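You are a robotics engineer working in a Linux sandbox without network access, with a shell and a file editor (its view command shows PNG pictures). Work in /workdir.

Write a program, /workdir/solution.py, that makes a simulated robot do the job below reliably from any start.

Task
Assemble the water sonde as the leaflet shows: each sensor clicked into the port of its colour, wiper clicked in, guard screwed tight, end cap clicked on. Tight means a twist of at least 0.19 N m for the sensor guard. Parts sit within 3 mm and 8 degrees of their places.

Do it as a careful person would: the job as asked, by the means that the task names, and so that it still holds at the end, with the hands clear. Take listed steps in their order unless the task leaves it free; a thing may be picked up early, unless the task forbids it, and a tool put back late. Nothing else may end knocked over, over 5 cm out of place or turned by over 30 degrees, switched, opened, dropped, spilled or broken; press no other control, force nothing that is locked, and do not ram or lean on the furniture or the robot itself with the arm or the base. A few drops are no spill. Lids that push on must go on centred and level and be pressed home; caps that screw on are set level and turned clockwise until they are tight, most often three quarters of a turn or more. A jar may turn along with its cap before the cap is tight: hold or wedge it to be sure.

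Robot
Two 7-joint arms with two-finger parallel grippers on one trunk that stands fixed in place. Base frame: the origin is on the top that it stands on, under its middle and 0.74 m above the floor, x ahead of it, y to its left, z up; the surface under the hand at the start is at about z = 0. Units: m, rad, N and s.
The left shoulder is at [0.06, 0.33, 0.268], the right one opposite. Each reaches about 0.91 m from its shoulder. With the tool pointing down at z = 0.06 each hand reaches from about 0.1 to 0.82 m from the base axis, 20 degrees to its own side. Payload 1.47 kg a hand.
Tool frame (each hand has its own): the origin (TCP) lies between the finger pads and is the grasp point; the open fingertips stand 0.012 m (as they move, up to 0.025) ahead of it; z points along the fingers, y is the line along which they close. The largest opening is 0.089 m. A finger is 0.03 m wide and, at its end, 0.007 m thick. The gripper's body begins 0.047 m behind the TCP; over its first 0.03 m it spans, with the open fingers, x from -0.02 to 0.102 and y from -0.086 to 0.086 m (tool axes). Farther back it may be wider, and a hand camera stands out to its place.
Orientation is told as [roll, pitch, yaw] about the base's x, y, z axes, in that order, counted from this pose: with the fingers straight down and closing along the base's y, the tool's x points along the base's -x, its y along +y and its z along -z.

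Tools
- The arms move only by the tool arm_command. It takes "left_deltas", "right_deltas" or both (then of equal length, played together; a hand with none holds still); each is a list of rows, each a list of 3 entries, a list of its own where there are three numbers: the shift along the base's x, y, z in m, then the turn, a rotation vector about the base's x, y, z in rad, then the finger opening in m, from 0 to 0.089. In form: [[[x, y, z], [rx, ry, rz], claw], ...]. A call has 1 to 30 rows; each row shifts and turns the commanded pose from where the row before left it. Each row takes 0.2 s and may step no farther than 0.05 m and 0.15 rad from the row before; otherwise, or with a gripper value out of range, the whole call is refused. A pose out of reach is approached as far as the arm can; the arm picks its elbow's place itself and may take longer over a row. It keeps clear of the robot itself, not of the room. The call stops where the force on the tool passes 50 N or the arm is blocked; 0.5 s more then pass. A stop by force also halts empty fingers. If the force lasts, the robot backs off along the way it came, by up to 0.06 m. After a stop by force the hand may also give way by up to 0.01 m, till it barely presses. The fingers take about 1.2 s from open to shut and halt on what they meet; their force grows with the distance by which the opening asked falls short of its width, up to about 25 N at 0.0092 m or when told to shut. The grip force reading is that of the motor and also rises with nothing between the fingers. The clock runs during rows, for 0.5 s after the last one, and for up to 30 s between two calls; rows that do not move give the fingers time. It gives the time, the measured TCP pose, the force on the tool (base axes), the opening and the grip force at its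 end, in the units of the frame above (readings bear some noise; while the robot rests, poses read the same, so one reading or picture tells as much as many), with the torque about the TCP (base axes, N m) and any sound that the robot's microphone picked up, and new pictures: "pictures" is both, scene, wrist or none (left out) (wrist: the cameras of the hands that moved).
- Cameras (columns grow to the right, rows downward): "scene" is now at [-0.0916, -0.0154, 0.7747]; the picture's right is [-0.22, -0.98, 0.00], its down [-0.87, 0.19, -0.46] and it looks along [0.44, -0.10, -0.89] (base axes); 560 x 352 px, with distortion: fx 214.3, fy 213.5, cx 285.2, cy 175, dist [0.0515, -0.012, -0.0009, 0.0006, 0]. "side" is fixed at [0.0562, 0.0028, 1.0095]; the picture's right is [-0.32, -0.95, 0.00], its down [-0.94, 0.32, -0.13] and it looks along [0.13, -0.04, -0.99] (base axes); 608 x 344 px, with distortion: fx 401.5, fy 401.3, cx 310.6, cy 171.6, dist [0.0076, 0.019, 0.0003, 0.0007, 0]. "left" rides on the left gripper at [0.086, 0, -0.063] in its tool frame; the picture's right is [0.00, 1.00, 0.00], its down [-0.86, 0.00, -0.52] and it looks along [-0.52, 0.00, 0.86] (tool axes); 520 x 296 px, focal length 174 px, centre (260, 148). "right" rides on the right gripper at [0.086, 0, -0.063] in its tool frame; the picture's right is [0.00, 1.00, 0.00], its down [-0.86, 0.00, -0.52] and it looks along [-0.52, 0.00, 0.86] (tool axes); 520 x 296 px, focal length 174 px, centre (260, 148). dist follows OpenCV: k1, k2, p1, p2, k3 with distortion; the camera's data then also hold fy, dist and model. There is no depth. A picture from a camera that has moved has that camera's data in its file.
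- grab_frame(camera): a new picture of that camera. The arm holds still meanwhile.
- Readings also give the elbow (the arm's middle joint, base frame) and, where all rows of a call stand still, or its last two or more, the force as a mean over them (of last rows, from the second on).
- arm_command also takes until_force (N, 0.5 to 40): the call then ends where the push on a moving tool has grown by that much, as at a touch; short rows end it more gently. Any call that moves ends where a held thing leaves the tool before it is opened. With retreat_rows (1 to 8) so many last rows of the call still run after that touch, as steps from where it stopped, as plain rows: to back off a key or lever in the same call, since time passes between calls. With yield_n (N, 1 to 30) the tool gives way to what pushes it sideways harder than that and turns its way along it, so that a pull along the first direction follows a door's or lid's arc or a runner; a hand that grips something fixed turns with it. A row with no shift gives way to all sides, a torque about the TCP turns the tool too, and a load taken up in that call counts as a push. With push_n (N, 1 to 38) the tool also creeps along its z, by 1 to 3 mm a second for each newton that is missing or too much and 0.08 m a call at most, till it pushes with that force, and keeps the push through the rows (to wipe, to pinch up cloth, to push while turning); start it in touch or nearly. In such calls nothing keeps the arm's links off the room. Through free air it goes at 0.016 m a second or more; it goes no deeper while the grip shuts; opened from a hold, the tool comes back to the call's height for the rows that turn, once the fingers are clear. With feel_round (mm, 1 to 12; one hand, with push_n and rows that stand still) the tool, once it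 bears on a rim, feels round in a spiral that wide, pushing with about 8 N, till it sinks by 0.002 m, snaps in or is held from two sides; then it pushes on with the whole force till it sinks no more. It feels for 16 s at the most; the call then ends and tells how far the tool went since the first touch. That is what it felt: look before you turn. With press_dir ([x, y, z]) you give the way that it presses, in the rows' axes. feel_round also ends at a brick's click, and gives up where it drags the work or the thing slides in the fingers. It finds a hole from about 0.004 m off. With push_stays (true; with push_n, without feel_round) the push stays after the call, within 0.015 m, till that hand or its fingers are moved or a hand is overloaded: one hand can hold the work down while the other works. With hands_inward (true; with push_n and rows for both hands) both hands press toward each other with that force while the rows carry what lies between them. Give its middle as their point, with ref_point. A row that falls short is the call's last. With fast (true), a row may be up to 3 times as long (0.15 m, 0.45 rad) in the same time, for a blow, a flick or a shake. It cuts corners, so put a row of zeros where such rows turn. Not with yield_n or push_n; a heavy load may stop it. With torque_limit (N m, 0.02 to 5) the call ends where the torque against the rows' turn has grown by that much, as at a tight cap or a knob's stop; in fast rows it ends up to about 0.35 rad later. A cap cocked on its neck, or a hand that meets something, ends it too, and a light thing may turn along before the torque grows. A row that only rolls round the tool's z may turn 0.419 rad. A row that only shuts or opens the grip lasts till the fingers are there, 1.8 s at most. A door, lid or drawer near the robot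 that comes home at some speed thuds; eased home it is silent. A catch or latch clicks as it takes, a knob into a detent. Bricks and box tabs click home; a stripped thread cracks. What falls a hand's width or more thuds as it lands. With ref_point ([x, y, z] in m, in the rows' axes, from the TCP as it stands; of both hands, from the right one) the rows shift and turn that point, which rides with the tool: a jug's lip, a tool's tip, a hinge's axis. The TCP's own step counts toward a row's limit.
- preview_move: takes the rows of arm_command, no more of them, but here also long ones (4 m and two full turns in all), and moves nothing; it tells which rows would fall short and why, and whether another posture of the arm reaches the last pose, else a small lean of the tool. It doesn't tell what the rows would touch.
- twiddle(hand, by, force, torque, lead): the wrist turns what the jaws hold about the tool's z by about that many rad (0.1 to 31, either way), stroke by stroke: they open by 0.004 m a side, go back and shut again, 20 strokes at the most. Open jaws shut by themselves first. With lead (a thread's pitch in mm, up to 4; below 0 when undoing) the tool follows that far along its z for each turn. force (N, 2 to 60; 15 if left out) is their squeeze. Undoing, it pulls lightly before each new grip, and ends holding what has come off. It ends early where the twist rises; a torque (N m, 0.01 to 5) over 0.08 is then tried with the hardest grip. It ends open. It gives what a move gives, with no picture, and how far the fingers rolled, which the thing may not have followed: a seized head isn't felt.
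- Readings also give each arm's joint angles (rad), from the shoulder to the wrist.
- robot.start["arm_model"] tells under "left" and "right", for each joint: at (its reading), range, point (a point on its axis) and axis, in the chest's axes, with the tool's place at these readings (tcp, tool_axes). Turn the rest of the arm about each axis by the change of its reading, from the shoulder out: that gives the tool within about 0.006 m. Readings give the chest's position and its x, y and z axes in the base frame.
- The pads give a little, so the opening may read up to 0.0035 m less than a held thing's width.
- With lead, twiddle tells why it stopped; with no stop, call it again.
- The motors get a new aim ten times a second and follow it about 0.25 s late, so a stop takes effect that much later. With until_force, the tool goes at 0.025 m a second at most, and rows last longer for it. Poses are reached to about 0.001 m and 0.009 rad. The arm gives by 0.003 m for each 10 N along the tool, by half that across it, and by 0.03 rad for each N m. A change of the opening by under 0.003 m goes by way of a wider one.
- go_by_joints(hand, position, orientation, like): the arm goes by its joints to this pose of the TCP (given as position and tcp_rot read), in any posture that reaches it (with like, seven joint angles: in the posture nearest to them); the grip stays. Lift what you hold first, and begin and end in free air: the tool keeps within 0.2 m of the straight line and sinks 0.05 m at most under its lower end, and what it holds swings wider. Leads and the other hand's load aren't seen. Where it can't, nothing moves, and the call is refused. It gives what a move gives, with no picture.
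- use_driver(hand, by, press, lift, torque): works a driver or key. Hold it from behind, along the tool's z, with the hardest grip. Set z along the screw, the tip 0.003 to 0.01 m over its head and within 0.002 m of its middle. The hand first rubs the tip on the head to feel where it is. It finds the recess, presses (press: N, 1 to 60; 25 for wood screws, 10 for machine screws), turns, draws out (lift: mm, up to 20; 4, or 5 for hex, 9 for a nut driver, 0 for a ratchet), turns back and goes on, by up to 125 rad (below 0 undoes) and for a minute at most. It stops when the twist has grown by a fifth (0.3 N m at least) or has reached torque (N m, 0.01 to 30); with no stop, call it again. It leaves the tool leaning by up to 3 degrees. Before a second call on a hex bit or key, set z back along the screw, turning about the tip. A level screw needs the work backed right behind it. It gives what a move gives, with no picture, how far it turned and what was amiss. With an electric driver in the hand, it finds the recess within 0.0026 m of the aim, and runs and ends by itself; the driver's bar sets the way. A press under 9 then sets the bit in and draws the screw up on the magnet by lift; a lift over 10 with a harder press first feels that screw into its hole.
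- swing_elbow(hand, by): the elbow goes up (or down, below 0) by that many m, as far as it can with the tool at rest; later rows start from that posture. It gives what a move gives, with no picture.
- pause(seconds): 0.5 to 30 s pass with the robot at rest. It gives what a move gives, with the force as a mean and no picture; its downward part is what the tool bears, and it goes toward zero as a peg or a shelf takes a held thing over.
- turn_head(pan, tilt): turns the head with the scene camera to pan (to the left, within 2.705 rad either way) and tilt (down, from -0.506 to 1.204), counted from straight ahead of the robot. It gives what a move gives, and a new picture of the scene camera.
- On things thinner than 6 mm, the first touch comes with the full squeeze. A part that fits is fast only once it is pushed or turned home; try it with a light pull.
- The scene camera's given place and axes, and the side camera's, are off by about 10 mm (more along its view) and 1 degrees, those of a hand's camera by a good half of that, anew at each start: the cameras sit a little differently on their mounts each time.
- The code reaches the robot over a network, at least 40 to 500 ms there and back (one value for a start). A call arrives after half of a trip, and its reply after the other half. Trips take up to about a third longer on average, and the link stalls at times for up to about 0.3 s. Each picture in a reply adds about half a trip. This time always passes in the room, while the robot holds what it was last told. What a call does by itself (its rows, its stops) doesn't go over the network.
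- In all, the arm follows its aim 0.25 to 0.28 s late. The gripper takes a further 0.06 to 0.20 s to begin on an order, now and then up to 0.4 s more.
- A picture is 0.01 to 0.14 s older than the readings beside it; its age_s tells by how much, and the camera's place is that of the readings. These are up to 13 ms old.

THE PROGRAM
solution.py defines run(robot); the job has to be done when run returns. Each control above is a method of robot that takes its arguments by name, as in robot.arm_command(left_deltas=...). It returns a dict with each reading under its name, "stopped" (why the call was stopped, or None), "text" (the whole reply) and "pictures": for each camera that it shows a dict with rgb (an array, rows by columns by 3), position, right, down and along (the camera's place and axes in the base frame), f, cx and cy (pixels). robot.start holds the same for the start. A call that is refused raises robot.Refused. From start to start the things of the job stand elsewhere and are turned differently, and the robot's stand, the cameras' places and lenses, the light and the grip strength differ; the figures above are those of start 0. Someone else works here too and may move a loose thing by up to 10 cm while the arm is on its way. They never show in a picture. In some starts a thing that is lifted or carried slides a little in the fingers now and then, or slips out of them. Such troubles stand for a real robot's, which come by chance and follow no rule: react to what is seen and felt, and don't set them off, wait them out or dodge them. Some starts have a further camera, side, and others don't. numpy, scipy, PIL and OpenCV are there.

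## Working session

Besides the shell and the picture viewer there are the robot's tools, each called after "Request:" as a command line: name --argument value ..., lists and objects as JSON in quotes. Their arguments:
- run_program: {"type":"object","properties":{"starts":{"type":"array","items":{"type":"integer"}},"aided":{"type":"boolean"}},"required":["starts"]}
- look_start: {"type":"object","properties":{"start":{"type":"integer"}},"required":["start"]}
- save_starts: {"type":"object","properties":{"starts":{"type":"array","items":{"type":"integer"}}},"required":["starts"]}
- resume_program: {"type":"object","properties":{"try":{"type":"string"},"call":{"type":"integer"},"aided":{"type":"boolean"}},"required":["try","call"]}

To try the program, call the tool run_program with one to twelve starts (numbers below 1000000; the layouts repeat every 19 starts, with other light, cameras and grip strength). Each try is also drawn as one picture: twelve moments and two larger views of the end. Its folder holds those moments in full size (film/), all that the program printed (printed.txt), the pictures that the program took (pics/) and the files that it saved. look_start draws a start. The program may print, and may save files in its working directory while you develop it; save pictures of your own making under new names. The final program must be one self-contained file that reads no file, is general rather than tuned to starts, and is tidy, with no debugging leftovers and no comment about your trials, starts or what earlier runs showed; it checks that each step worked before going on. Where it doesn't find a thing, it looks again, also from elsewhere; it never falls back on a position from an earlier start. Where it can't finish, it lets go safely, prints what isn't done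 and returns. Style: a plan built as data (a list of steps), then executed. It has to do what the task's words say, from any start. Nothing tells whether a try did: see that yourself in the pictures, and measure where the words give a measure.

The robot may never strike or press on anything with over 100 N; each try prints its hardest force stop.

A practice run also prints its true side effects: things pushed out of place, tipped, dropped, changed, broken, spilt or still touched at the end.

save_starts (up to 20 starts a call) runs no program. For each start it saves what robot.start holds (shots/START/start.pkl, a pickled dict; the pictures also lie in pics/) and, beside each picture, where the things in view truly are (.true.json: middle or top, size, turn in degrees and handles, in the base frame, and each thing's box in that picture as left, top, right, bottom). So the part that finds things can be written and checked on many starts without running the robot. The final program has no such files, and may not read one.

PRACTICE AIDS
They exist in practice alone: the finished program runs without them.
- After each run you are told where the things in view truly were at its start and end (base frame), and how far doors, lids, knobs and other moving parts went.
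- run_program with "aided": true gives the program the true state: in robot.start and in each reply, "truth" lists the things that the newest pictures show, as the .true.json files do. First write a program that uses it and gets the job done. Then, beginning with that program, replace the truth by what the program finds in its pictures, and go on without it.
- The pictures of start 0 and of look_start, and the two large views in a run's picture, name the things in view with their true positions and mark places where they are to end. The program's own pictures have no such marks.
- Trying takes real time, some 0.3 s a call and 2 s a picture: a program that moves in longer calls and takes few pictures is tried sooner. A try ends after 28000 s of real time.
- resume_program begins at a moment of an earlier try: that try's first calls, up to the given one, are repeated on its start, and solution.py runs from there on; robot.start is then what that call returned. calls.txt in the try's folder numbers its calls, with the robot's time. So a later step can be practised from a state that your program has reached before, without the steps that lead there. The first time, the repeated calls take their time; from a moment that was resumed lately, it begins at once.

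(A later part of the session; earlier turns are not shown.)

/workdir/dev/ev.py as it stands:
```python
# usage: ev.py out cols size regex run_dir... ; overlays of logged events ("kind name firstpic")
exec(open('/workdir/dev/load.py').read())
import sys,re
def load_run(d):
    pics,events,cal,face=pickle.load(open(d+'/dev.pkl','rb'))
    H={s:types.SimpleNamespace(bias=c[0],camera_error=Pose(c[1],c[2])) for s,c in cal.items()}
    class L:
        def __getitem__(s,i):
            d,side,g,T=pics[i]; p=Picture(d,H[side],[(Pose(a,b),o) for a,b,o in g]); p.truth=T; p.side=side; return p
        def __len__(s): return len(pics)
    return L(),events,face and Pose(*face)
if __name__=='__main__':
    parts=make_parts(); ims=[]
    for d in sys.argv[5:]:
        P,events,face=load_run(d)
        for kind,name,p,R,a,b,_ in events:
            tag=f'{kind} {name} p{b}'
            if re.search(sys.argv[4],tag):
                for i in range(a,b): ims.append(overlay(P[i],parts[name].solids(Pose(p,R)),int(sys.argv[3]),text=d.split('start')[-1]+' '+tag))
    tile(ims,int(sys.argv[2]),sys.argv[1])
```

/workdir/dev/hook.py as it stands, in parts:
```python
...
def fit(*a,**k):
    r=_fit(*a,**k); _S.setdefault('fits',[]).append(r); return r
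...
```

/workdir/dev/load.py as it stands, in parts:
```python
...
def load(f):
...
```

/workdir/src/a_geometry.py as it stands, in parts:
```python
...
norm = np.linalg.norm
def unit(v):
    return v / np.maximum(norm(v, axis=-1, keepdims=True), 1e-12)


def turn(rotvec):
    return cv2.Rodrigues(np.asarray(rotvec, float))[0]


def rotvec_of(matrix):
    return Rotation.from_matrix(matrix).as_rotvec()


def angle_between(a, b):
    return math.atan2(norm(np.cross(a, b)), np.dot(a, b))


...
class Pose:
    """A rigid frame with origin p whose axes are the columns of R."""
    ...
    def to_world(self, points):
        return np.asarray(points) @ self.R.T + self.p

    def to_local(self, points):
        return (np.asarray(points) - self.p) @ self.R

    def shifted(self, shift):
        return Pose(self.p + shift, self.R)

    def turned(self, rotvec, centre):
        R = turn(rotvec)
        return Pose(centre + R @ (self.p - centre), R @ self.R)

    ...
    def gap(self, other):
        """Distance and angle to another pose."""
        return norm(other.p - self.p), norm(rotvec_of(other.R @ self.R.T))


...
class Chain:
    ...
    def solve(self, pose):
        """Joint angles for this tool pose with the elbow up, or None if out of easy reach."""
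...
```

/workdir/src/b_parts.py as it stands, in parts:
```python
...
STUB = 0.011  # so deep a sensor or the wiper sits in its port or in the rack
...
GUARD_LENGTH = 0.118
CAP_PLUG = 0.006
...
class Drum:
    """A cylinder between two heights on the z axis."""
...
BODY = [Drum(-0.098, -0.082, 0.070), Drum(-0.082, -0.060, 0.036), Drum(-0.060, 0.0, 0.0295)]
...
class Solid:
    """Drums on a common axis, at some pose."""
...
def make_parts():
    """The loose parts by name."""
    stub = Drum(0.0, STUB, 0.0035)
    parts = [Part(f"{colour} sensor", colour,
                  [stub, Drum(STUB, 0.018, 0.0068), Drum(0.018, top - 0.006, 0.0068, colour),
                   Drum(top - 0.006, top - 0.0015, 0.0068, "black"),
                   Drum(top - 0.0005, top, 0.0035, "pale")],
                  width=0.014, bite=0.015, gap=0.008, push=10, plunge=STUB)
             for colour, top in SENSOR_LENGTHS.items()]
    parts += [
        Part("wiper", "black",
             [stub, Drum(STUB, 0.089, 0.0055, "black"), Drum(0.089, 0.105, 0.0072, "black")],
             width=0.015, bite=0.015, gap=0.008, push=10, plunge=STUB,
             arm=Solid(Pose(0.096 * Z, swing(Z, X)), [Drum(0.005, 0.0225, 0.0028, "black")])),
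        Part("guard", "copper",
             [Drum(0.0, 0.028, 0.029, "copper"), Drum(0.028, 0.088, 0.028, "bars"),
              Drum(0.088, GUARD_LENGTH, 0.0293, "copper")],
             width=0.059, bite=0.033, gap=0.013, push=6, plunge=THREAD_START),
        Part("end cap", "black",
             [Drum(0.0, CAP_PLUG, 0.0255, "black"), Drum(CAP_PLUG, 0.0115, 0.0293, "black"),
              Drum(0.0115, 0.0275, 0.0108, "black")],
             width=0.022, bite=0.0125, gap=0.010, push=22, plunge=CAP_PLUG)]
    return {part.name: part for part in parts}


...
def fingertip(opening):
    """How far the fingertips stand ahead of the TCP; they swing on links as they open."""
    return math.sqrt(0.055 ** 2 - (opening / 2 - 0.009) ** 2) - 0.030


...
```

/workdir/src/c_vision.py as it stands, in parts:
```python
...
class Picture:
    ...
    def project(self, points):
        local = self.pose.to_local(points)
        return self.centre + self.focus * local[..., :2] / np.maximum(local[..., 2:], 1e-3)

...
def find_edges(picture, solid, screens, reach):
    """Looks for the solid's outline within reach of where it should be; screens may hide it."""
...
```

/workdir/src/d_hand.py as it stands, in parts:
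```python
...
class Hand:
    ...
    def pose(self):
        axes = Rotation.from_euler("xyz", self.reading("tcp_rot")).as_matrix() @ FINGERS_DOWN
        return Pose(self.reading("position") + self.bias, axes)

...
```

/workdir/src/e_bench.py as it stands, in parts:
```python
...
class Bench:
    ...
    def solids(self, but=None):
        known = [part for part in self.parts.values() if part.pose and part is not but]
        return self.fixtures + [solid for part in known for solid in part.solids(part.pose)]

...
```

View /workdir/view/a.png

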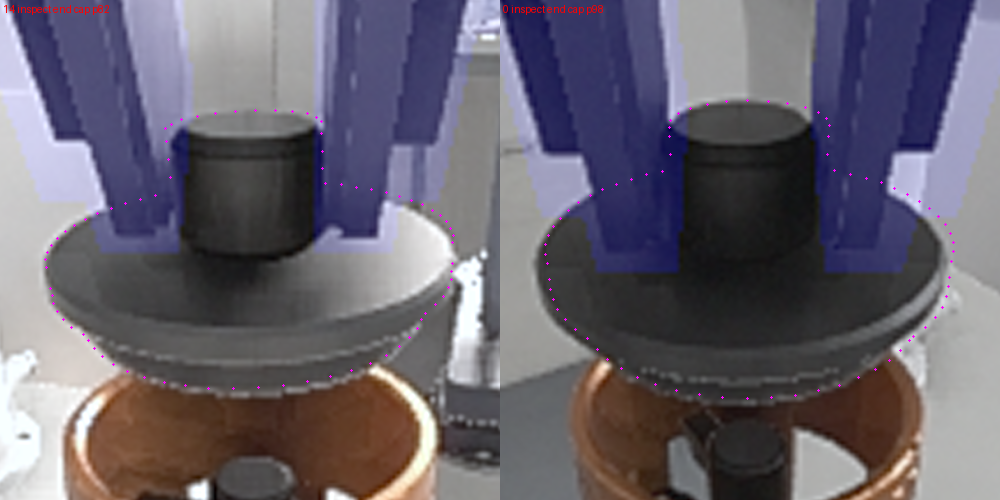

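```bash
cd /workdir && cat > dev/t10.py <<'E'
# residuals of each rim/flank at true poses
import sys; __name__='x'; exec(open('/workdir/dev/ev.py').read())
N={'green sensor':'salinity sensor','red sensor':'acidity sensor','yellow sensor':'turbidity sensor','blue sensor':'oxygen sensor','wiper':'wiper','guard':'sensor guard','end cap':'end cap'}
def true_pose(part,T):
    t=T.get(N[part.name])
    if not t or t['tilt']>0: return None
    R=turn(math.radians(t['yaw'])*Z); c=np.array(t['centre'])
    if part.arm: c=c-0.0075*R[:,0]
    return Pose([c[0],c[1],t['foot_top_z'][0]],R)
if len(sys.argv)>1 and sys.argv[1]=='go':
  parts=make_parts(); D={}
  for d in sorted(glob.glob('/workdir/runs/014_*')):
    P,events,face=load_run(d); done=set()
    for kind,name,p,R,a,b,known in events:
        for i in range(a,b):
            if (name,i) in done or i<18: continue
            done.add((name,i)); pic=P[i]; part=parts[name]; pose=true_pose(part,pic.truth)
            if pose is None or norm(pose.p-p)>0.01: continue
            scr=[Solid(face,BODY)]+[s for n,(pp,RR) in known.items() if n!=name for s in parts[n].solids(Pose(pp,RR))]+part.solids(pose)[1:]
            e=find_edges(pic,part.solids(pose)[0],scr,0.004)
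            if not e: continue
            loc=pose.to_local(e.points); rad=unit(loc*(X+Y))@pose.R.T
            J=np.array([((pic.project(e.points+1e-4*m)-pic.project(e.points))*e.across).sum(1)/0.1 for m in (rad,Z)]).T
            for l,j,o,w in zip(loc,J,e.offsets,e.weights):
                r=round(norm(l[:2])*1e3,1); z=l[2]
                rim=any(abs(z-h)<1e-6 and abs(dr.radius*1e3-r)<0.06 for dr in part.drums for h in(dr.low,dr.high))
                sens='sensor' in name
                key=('sensor' if sens else name,r,round((z-part.length if sens and z>0.03 else z)*1e3,1) if rim else 999)
                D.setdefault(key,[]).append((*j,o,w))
  for k,v in sorted(D.items()):
    v=np.array(v); J,o,w=v[:,:2],v[:,2],v[:,3]; x=np.zeros(2)
    for s in(3,2,1,1,1,1,1,1):
        W=w/(1+((o-J@x)/s)**2)**2; x=np.linalg.solve((J.T*W)@J+1e-1*np.eye(2),(J.T*W)@o)
    print(k,len(v),'dr,dz',x,'support %.2f -> %.2f'%(np.mean(w*np.exp(-o**2)),np.mean(w*np.exp(-(o-J@x)**2))))
E
time python dev/t10.py go
```

```text
('end cap', np.float64(10.8), np.float64(27.5)) 165 dr,dz [-0.98  0.4 ] support 0.60 -> 0.64
('end cap', np.float64(10.8), 999) 40 dr,dz [-0.63 -0.01] support 0.69 -> 0.76
('end cap', np.float64(25.5), np.float64(0.0)) 290 dr,dz [-1.25  1.05] support 0.27 -> 0.56
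('end cap', np.float64(29.3), np.float64(6.0)) 1607 dr,dz [0.31 1.46] support 0.51 -> 0.52
('end cap', np.float64(29.3), np.float64(11.5)) 2094 dr,dz [ 0.24 -1.11] support 0.73 -> 0.77
('end cap', np.float64(29.3), 999) 135 dr,dz [ 0.35 -1.32] support 0.54 -> 0.56
('guard', np.float64(29.0), np.float64(0.0)) 1354 dr,dz [ 0.1  -1.07] support 0.59 -> 0.62
('guard', np.float64(29.0), np.float64(28.0)) 404 dr,dz [ 0.49 -0.66] support 0.67 -> 0.73
('guard', np.float64(29.0), 999) 1197 dr,dz [ 0.2  -3.43] support 0.68 -> 0.69
('guard', np.float64(29.3), np.float64(88.0)) 415 dr,dz [-0.01 -0.6 ] support 0.74 -> 0.75
('guard', np.float64(29.3), np.float64(118.0)) 2024 dr,dz [ 0.05 -0.08] support 0.70 -> 0.70
('guard', np.float64(29.3), 999) 1229 dr,dz [ 0.2  -0.57] support 0.72 -> 0.74
('sensor', np.float64(3.5), np.float64(-0.5)) 3893 dr,dz [-0.03  0.45] support 0.73 -> 0.75
('sensor', np.float64(3.5), np.float64(0.0)) 4011 dr,dz [0.04 0.26] support 0.74 -> 0.75
('sensor', np.float64(6.8), np.float64(-6.0)) 3332 dr,dz [-0.56  0.25] support 0.57 -> 0.73
('sensor', np.float64(6.8), np.float64(-1.5)) 3563 dr,dz [-0.14  0.79] support 0.69 -> 0.72
('sensor', np.float64(6.8), np.float64(18.0)) 3434 dr,dz [-0.16  2.17] support 0.57 -> 0.74
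('sensor', np.float64(6.8), 999) 16560 dr,dz [-0.23 -0.9 ] support 0.73 -> 0.75
('wiper', np.float64(5.5), np.float64(11.0)) 489 dr,dz [0.01 0.26] support 0.76 -> 0.76
('wiper', np.float64(5.5), 999) 4927 dr,dz [-0.1 -1.6] support 0.71 -> 0.72
('wiper', np.float64(7.2), np.float64(89.0)) 347 dr,dz [-0.38 -0.03] support 0.61 -> 0.65
('wiper', np.float64(7.2), np.float64(105.0)) 705 dr,dz [-0.26 -0.36] support 0.61 -> 0.69
('wiper', np.float64(7.2), 999) 890 dr,dz [-0.3   1.16] support 0.61 -> 0.64
real	0m22.812s
user	0m21.946s
sys	0m0.548s
```

```bash
cd /workdir && python - <<'E'
import re
s=open('src/b_parts.py').read()
s=s.replace('''[stub, Drum(STUB, 0.018, 0.0068), Drum(0.018, top - 0.006, 0.0068, colour),
                   Drum(top - 0.006, top - 0.0015, 0.0068, "black"),
                   Drum(top - 0.0005, top, 0.0035, "pale")]''','''[stub, Drum(STUB, 0.020, 0.0066), Drum(0.020, top - 0.0055, 0.0066, colour),
                   Drum(top - 0.0055, top - 0.0007, 0.0066, "black"),
                   Drum(top - 0.0002, top, 0.0035, "pale")]''')
s=s.replace('Drum(0.089, 0.105, 0.0072, "black")','Drum(0.089, 0.105, 0.007, "black")')
s=s.replace('''[Drum(0.0, CAP_PLUG, 0.0255, "black"), Drum(CAP_PLUG, 0.0115, 0.0293, "black"),
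              Drum(0.0115, 0.0275, 0.0108, "black")]''','''[Drum(0.0, 0.007, 0.024, "black"), Drum(0.007, 0.0105, 0.0295, "black"),
              Drum(0.0105, 0.028, 0.0102, "black")]''')
s=s.replace('Drum(0.0, 0.028, 0.029, "copper"), Drum(0.028, 0.088','Drum(0.0, 0.0275, 0.0293, "copper"), Drum(0.0275, 0.0875').replace('Drum(0.088, GUARD_LENGTH, 0.0293','Drum(0.0875, GUARD_LENGTH, 0.0294')
open('src/b_parts.py','w').write(s)
E
python dev/t10.py go | sed 's/np.float64//g'
cat > dev/t11.py <<'E'
# in-hand fits from the truth: bias, and best false competitor
import sys; sys.argv=sys.argv[:1]; exec(open('/workdir/dev/t10.py').read())
parts=make_parts(); np.set_printoptions(precision=1); out={}
for d in sorted(glob.glob('/workdir/runs/014_*')):
    P,events,face=load_run(d)
    for kind,name,p,R,a,b,known in events:
        if kind!='inspect': continue
        pics=[P[a],P[a+1]]; part=parts[name]; T=dict(pics[1].truth); t=dict(T[N[name]])
        if t['tilt']>1: continue
        t['tilt']=0; T[N[name]]=t; pose=true_pose(part,T)
        tool=min(pics[0].grippers,key=lambda g:g[1])[0]
        scr=[Solid(face,BODY)]+[s for n,(pp,RR) in known.items() if n!=name for s in parts[n].solids(Pose(pp,RR))]
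        q0=fit(part,pose,pics,scr,leeway=0.0003)[1]
        f,q=fit(part,pose,pics,scr,slides=tool.R.T,turns=tool.R.T[1:2],leeway=0.005)
        out.setdefault(name,[]).append((d[-2:],(f.p-pose.p)@tool.R*1e3,rotvec_of(f.R@pose.R.T)@tool.R[:,1]*57.3,q0,q))
for n,v in out.items():
    print(n); A=np.array([[*x[1],x[2],x[3]*100,x[4]*100] for x in v]); print('  mean',A.mean(0),'sd',A.std(0),'min',A.min(0),'max',A.max(0))
E
python dev/t11.py
```

```text
('end cap', (10.2), (28.0)) 169 dr,dz [-0.14 -0.16] support 0.62 -> 0.64
('end cap', (10.2), 999) 32 dr,dz [-0.01 -0.01] support 0.75 -> 0.75
('end cap', (24.0), (0.0)) 247 dr,dz [-0.34  0.79] support 0.47 -> 0.60
('end cap', (29.5), (7.0)) 1666 dr,dz [0.15 0.62] support 0.52 -> 0.53
('end cap', (29.5), (10.5)) 2074 dr,dz [ 0.09 -0.23] support 0.77 -> 0.77
('end cap', (29.5), 999) 135 dr,dz [ 0.21 -0.82] support 0.56 -> 0.57
('guard', (29.3), (0.0)) 1458 dr,dz [-0.23 -1.2 ] support 0.62 -> 0.63
('guard', (29.3), (27.5)) 453 dr,dz [ 0.26 -0.49] support 0.72 -> 0.73
('guard', (29.3), 999) 1218 dr,dz [-0.12 -3.34] support 0.69 -> 0.70
('guard', (29.4), (87.5)) 427 dr,dz [-0.13 -0.75] support 0.73 -> 0.74
('guard', (29.4), (118.0)) 2024 dr,dz [-0.04 -0.09] support 0.70 -> 0.71
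('guard', (29.4), 999) 1232 dr,dz [ 0.09 -0.7 ] support 0.74 -> 0.74
('sensor', (3.5), (-0.2)) 5142 dr,dz [0.05 0.35] support 0.76 -> 0.77
('sensor', (3.5), (0.0)) 5373 dr,dz [0.03 0.28] support 0.75 -> 0.76
('sensor', (6.6), (-5.5)) 3347 dr,dz [-0.32 -0.17] support 0.70 -> 0.73
('sensor', (6.6), (-0.7)) 3565 dr,dz [0.05 0.05] support 0.72 -> 0.72
('sensor', (6.6), (20.0)) 3454 dr,dz [0.04 0.27] support 0.77 -> 0.78
('sensor', (6.6), 999) 16137 dr,dz [-0.03 -0.84] support 0.75 -> 0.75
('wiper', (5.5), (11.0)) 493 dr,dz [0.   0.23] support 0.76 -> 0.76
('wiper', (5.5), 999) 5007 dr,dz [-0.11 -1.47] support 0.71 -> 0.72
('wiper', (7.0), (89.0)) 325 dr,dz [-0.19 -0.05] support 0.64 -> 0.65
('wiper', (7.0), (105.0)) 706 dr,dz [-0.09 -0.34] support 0.66 -> 0.69
('wiper', (7.0), 999) 889 dr,dz [-0.1   1.23] support 0.65 -> 0.65
green sensor
  mean [-0.9 -0.1 -0.4 -1.4 56.9 61.9] sd [0.8 0.4 0.9 1.4 7.7 7.1] min [-2.5 -0.8 -1.7 -3.5 41.2 51.1] max [ 0.2  0.6  1.4  0.8 71.7 79. ]
red sensor
  mean [-0.4  0.   0.1 -0.2 69.  75.4] sd [1.1 0.6 0.5 1.1 9.9 7.5] min [-2.7 -1.1 -0.6 -2.8 44.3 56.4] max [ 1.2  1.3  0.9  1.2 83.6 83.1]
yellow sensor
  mean [-0.1  0.1  0.1 -0.8 59.7 67. ] sd [0.8 0.5 0.7 0.7 8.5 5.2] min [-1.4 -1.  -1.2 -1.9 46.4 60.5] max [ 0.8  0.8  1.6  0.3 72.  75.4]
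blue sensor
  mean [-0.4  0.3  0.5  0.2 74.2 80.1] sd [0.4 0.5 0.5 0.6 6.8 4.5] min [-1.3 -0.6 -0.1 -1.2 65.7 73.3] max [ 0.1  0.8  1.3  1.  86.4 87.3]
wiper
  mean [-0.2  0.2 -0.2 -0.2 82.2 85.6] sd [0.5 0.6 0.8 0.4 5.6 3.6] min [-0.8 -0.7 -1.3 -0.9 69.6 79.7] max [ 0.5  1.2  0.7  0.5 88.3 92.7]
guard
  mean [ 0.3  0.  -0.3 -0.1 81.1 81.8] sd [0.7 0.5 0.6 0.7 3.5 4.1] min [-1.1 -0.8 -1.  -1.5 73.7 76.1] max [ 1.2  1.   1.   0.7 85.9 87.8]
end cap
  mean [-0.4  0.1  0.4  0.  50.5 59.2] sd [ 0.5  0.4  0.9  3.9 14.7 13.2] min [-1.4 -0.5 -0.8 -9.6 36.7 43.1] max [ 0.4  0.7  2.7  3.6 78.8 84. ]
```

```bash
cd /workdir && cat > dev/t12.py <<'E'
# simulated slides: all candidate fits are stored, then decision rules are compared
import sys; half=int(sys.argv[1]); sys.argv=sys.argv[:1]; exec(open('/workdir/dev/t10.py').read())
cv2.setNumThreads(1)
parts=make_parts(); rng=np.random.default_rng(half); out=[]
for d in sorted(glob.glob('/workdir/runs/014_*'))[half::2]:
    P,events,face=load_run(d)
    for kind,name,p,R,a,b,known in events:
        if kind!='inspect': continue
        pics=[P[a],P[a+1]]; part=parts[name]; T=dict(pics[1].truth); t=dict(T[N[name]])
        if t['tilt']>(3 if name=='end cap' else 1): continue
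        t['tilt']=0; T[N[name]]=t; true=true_pose(part,T)
        tool=min(pics[0].grippers,key=lambda g:g[1])[0]
        scr=[Solid(face,BODY)]+[s for n,(pp,RR) in known.items() if n!=name for s in parts[n].solids(Pose(pp,RR))]
        pads=tool.to_world((fingertip(part.width)-part.bite/2)*Z)
        for case in('null','down','any'):
            pose=true.shifted(rng.normal(0,0.0003,3))
            if case=='down': pose=pose.shifted(rng.uniform(.003,.009)*Z)
            if case=='any': pose=pose.turned(rng.uniform(-.25,.25)*tool.R[:,1],pads).shifted(rng.uniform(0,.006)*Z+rng.uniform(-.006,.006)*tool.R[:,0])
            c=[]
            for tilt in np.linspace(-.6,.6,13):
                for drop in(0,.007):
                    f,q=fit(part,pose.turned(tilt*tool.R[:,1],pads).shifted(-drop*Z),pics,scr,slides=tool.R.T[[0,2]],turns=tool.R.T[1:2],leeway=0.005)
                    c.append((tilt,drop,q,*pose.gap(f),norm((f.p-true.p)[:2]),f.p[2]-true.p[2],angle_between(f.axis,Z)))
            q0=fit(part,pose,pics,scr,leeway=0.0003)[1]
            out.append((d[-2:],name,case,(q0,norm((pose.p-true.p)[:2]),pose.p[2]-true.p[2],angle_between(pose.axis,Z)),np.array(c)))
pickle.dump(out,open(f'/tmp/t12_{half}.pkl','wb'))
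E
export OMP_NUM_THREADS=1 OPENBLAS_NUM_THREADS=1; time (python dev/t12.py 0 & python dev/t12.py 1; wait)
cat > dev/t13.py <<'E'
import pickle,numpy as np
D=pickle.load(open('/tmp/t12_0.pkl','rb'))+pickle.load(open('/tmp/t12_1.pkl','rb'))
for pen,sure,gain,trifle in[(0,.5,0,.003),(4,.5,0,.003),(4,.5,.08,.002),(4,.45,.12,.002),(8,.5,.08,.002)]:
  print(pen,sure,gain,trifle)
  for grp in('sensor','wiper','guard','cap'):
    s='   %-7s'%grp
    for case in('null','down','any'):
        E=[]
        for d,name,c,null,C in D:
            if grp in name and c==case:
                ch=np.maximum(C[:,3],C[:,4]*.03); i=(C[:,2]-pen*ch).argmax()
                take=C[i,2]>max(sure,null[0]+gain) and ch[i]>trifle
                E.append((take,*(C[i,5:8] if take else null[1:])))
        E=np.array(E); s+=' | %s n%d taken %d  xy>2:%d max %.1f z>3:%d tilt>5:%d'%(case,len(E),E[:,0].sum(),(E[:,1]>.002).sum(),E[:,1].max()*1e3,(abs(E[:,2])>.003).sum(),(E[:,3]>.087).sum())
    print(s)
E
python dev/t13.py
```

```text
0 0.5 0 0.003
   sensor  | null n37 taken 1  xy>2:1 max 3.0 z>3:0 tilt>5:0 | down n37 taken 35  xy>2:2 max 2.6 z>3:2 tilt>5:0 | any n37 taken 34  xy>2:6 max 15.8 z>3:2 tilt>5:1
   wiper   | null n8 taken 0  xy>2:0 max 0.6 z>3:0 tilt>5:0 | down n8 taken 4  xy>2:0 max 1.0 z>3:4 tilt>5:0 | any n8 taken 7  xy>2:1 max 27.6 z>3:1 tilt>5:1
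   guard   | null n7 taken 0  xy>2:0 max 0.5 z>3:0 tilt>5:0 | down n7 taken 6  xy>2:0 max 1.4 z>3:1 tilt>5:0 | any n7 taken 7  xy>2:0 max 1.4 z>3:0 tilt>5:0
   cap     | null n10 taken 3  xy>2:0 max 1.4 z>3:2 tilt>5:1 | down n10 taken 5  xy>2:0 max 1.7 z>3:4 tilt>5:0 | any n10 taken 7  xy>2:4 max 7.6 z>3:3 tilt>5:3
4 0.5 0 0.003
   sensor  | null n37 taken 1  xy>2:1 max 3.0 z>3:0 tilt>5:0 | down n37 taken 35  xy>2:2 max 2.6 z>3:2 tilt>5:0 | any n37 taken 34  xy>2:6 max 15.8 z>3:2 tilt>5:1
   wiper   | null n8 taken 0  xy>2:0 max 0.6 z>3:0 tilt>5:0 | down n8 taken 4  xy>2:0 max 1.0 z>3:4 tilt>5:0 | any n8 taken 7  xy>2:1 max 27.6 z>3:1 tilt>5:1
   guard   | null n7 taken 0  xy>2:0 max 0.5 z>3:0 tilt>5:0 | down n7 taken 6  xy>2:0 max 1.4 z>3:1 tilt>5:0 | any n7 taken 7  xy>2:0 max 1.4 z>3:0 tilt>5:0
   cap     | null n10 taken 3  xy>2:0 max 1.4 z>3:2 tilt>5:1 | down n10 taken 5  xy>2:0 max 1.7 z>3:4 tilt>5:0 | any n10 taken 7  xy>2:4 max 7.6 z>3:3 tilt>5:3
4 0.5 0.08 0.002
   sensor  | null n37 taken 2  xy>2:2 max 3.0 z>3:0 tilt>5:0 | down n37 taken 36  xy>2:2 max 2.6 z>3:1 tilt>5:0 | any n37 taken 34  xy>2:6 max 15.8 z>3:2 tilt>5:1
   wiper   | null n8 taken 0  xy>2:0 max 0.6 z>3:0 tilt>5:0 | down n8 taken 0  xy>2:0 max 1.0 z>3:8 tilt>5:0 | any n8 taken 7  xy>2:1 max 27.6 z>3:1 tilt>5:1
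   guard   | null n7 taken 0  xy>2:0 max 0.5 z>3:0 tilt>5:0 | down n7 taken 6  xy>2:0 max 1.4 z>3:1 tilt>5:0 | any n7 taken 7  xy>2:0 max 1.4 z>3:0 tilt>5:0
   cap     | null n10 taken 4  xy>2:0 max 1.4 z>3:2 tilt>5:1 | down n10 taken 6  xy>2:0 max 1.7 z>3:3 tilt>5:0 | any n10 taken 7  xy>2:4 max 7.6 z>3:3 tilt>5:3
4 0.45 0.12 0.002
   sensor  | null n37 taken 2  xy>2:2 max 3.0 z>3:0 tilt>5:0 | down n37 taken 34  xy>2:2 max 2.6 z>3:3 tilt>5:0 | any n37 taken 36  xy>2:5 max 3.7 z>3:0 tilt>5:0
   wiper   | null n8 taken 0  xy>2:0 max 0.6 z>3:0 tilt>5:0 | down n8 taken 0  xy>2:0 max 1.0 z>3:8 tilt>5:0 | any n8 taken 8  xy>2:1 max 3.6 z>3:0 tilt>5:1
   guard   | null n7 taken 0  xy>2:0 max 0.5 z>3:0 tilt>5:0 | down n7 taken 6  xy>2:0 max 1.4 z>3:1 tilt>5:0 | any n7 taken 7  xy>2:0 max 1.4 z>3:0 tilt>5:0
   cap     | null n10 taken 3  xy>2:0 max 1.4 z>3:1 tilt>5:0 | down n10 taken 7  xy>2:0 max 1.7 z>3:3 tilt>5:1 | any n10 taken 9  xy>2:2 max 7.6 z>3:2 tilt>5:2
8 0.5 0.08 0.002
   sensor  | null n37 taken 2  xy>2:2 max 3.0 z>3:0 tilt>5:0 | down n37 taken 36  xy>2:2 max 2.9 z>3:1 tilt>5:0 | any n37 taken 34  xy>2:7 max 15.8 z>3:2 tilt>5:1
   wiper   | null n8 taken 0  xy>2:0 max 0.6 z>3:0 tilt>5:0 | down n8 taken 0  xy>2:0 max 1.0 z>3:8 tilt>5:0 | any n8 taken 7  xy>2:1 max 27.6 z>3:1 tilt>5:1
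   guard   | null n7 taken 0  xy>2:0 max 0.5 z>3:0 tilt>5:0 | down n7 taken 6  xy>2:0 max 1.4 z>3:1 tilt>5:0 | any n7 taken 7  xy>2:0 max 1.4 z>3:0 tilt>5:0
   cap     | null n10 taken 4  xy>2:0 max 1.4 z>3:2 tilt>5:1 | down n10 taken 6  xy>2:0 max 1.7 z>3:3 tilt>5:0 | any n10 taken 7  xy>2:4 max 7.6 z>3:3 tilt>5:3
real	2m18.265s
user	3m43.487s
sys	0m0.830s
```

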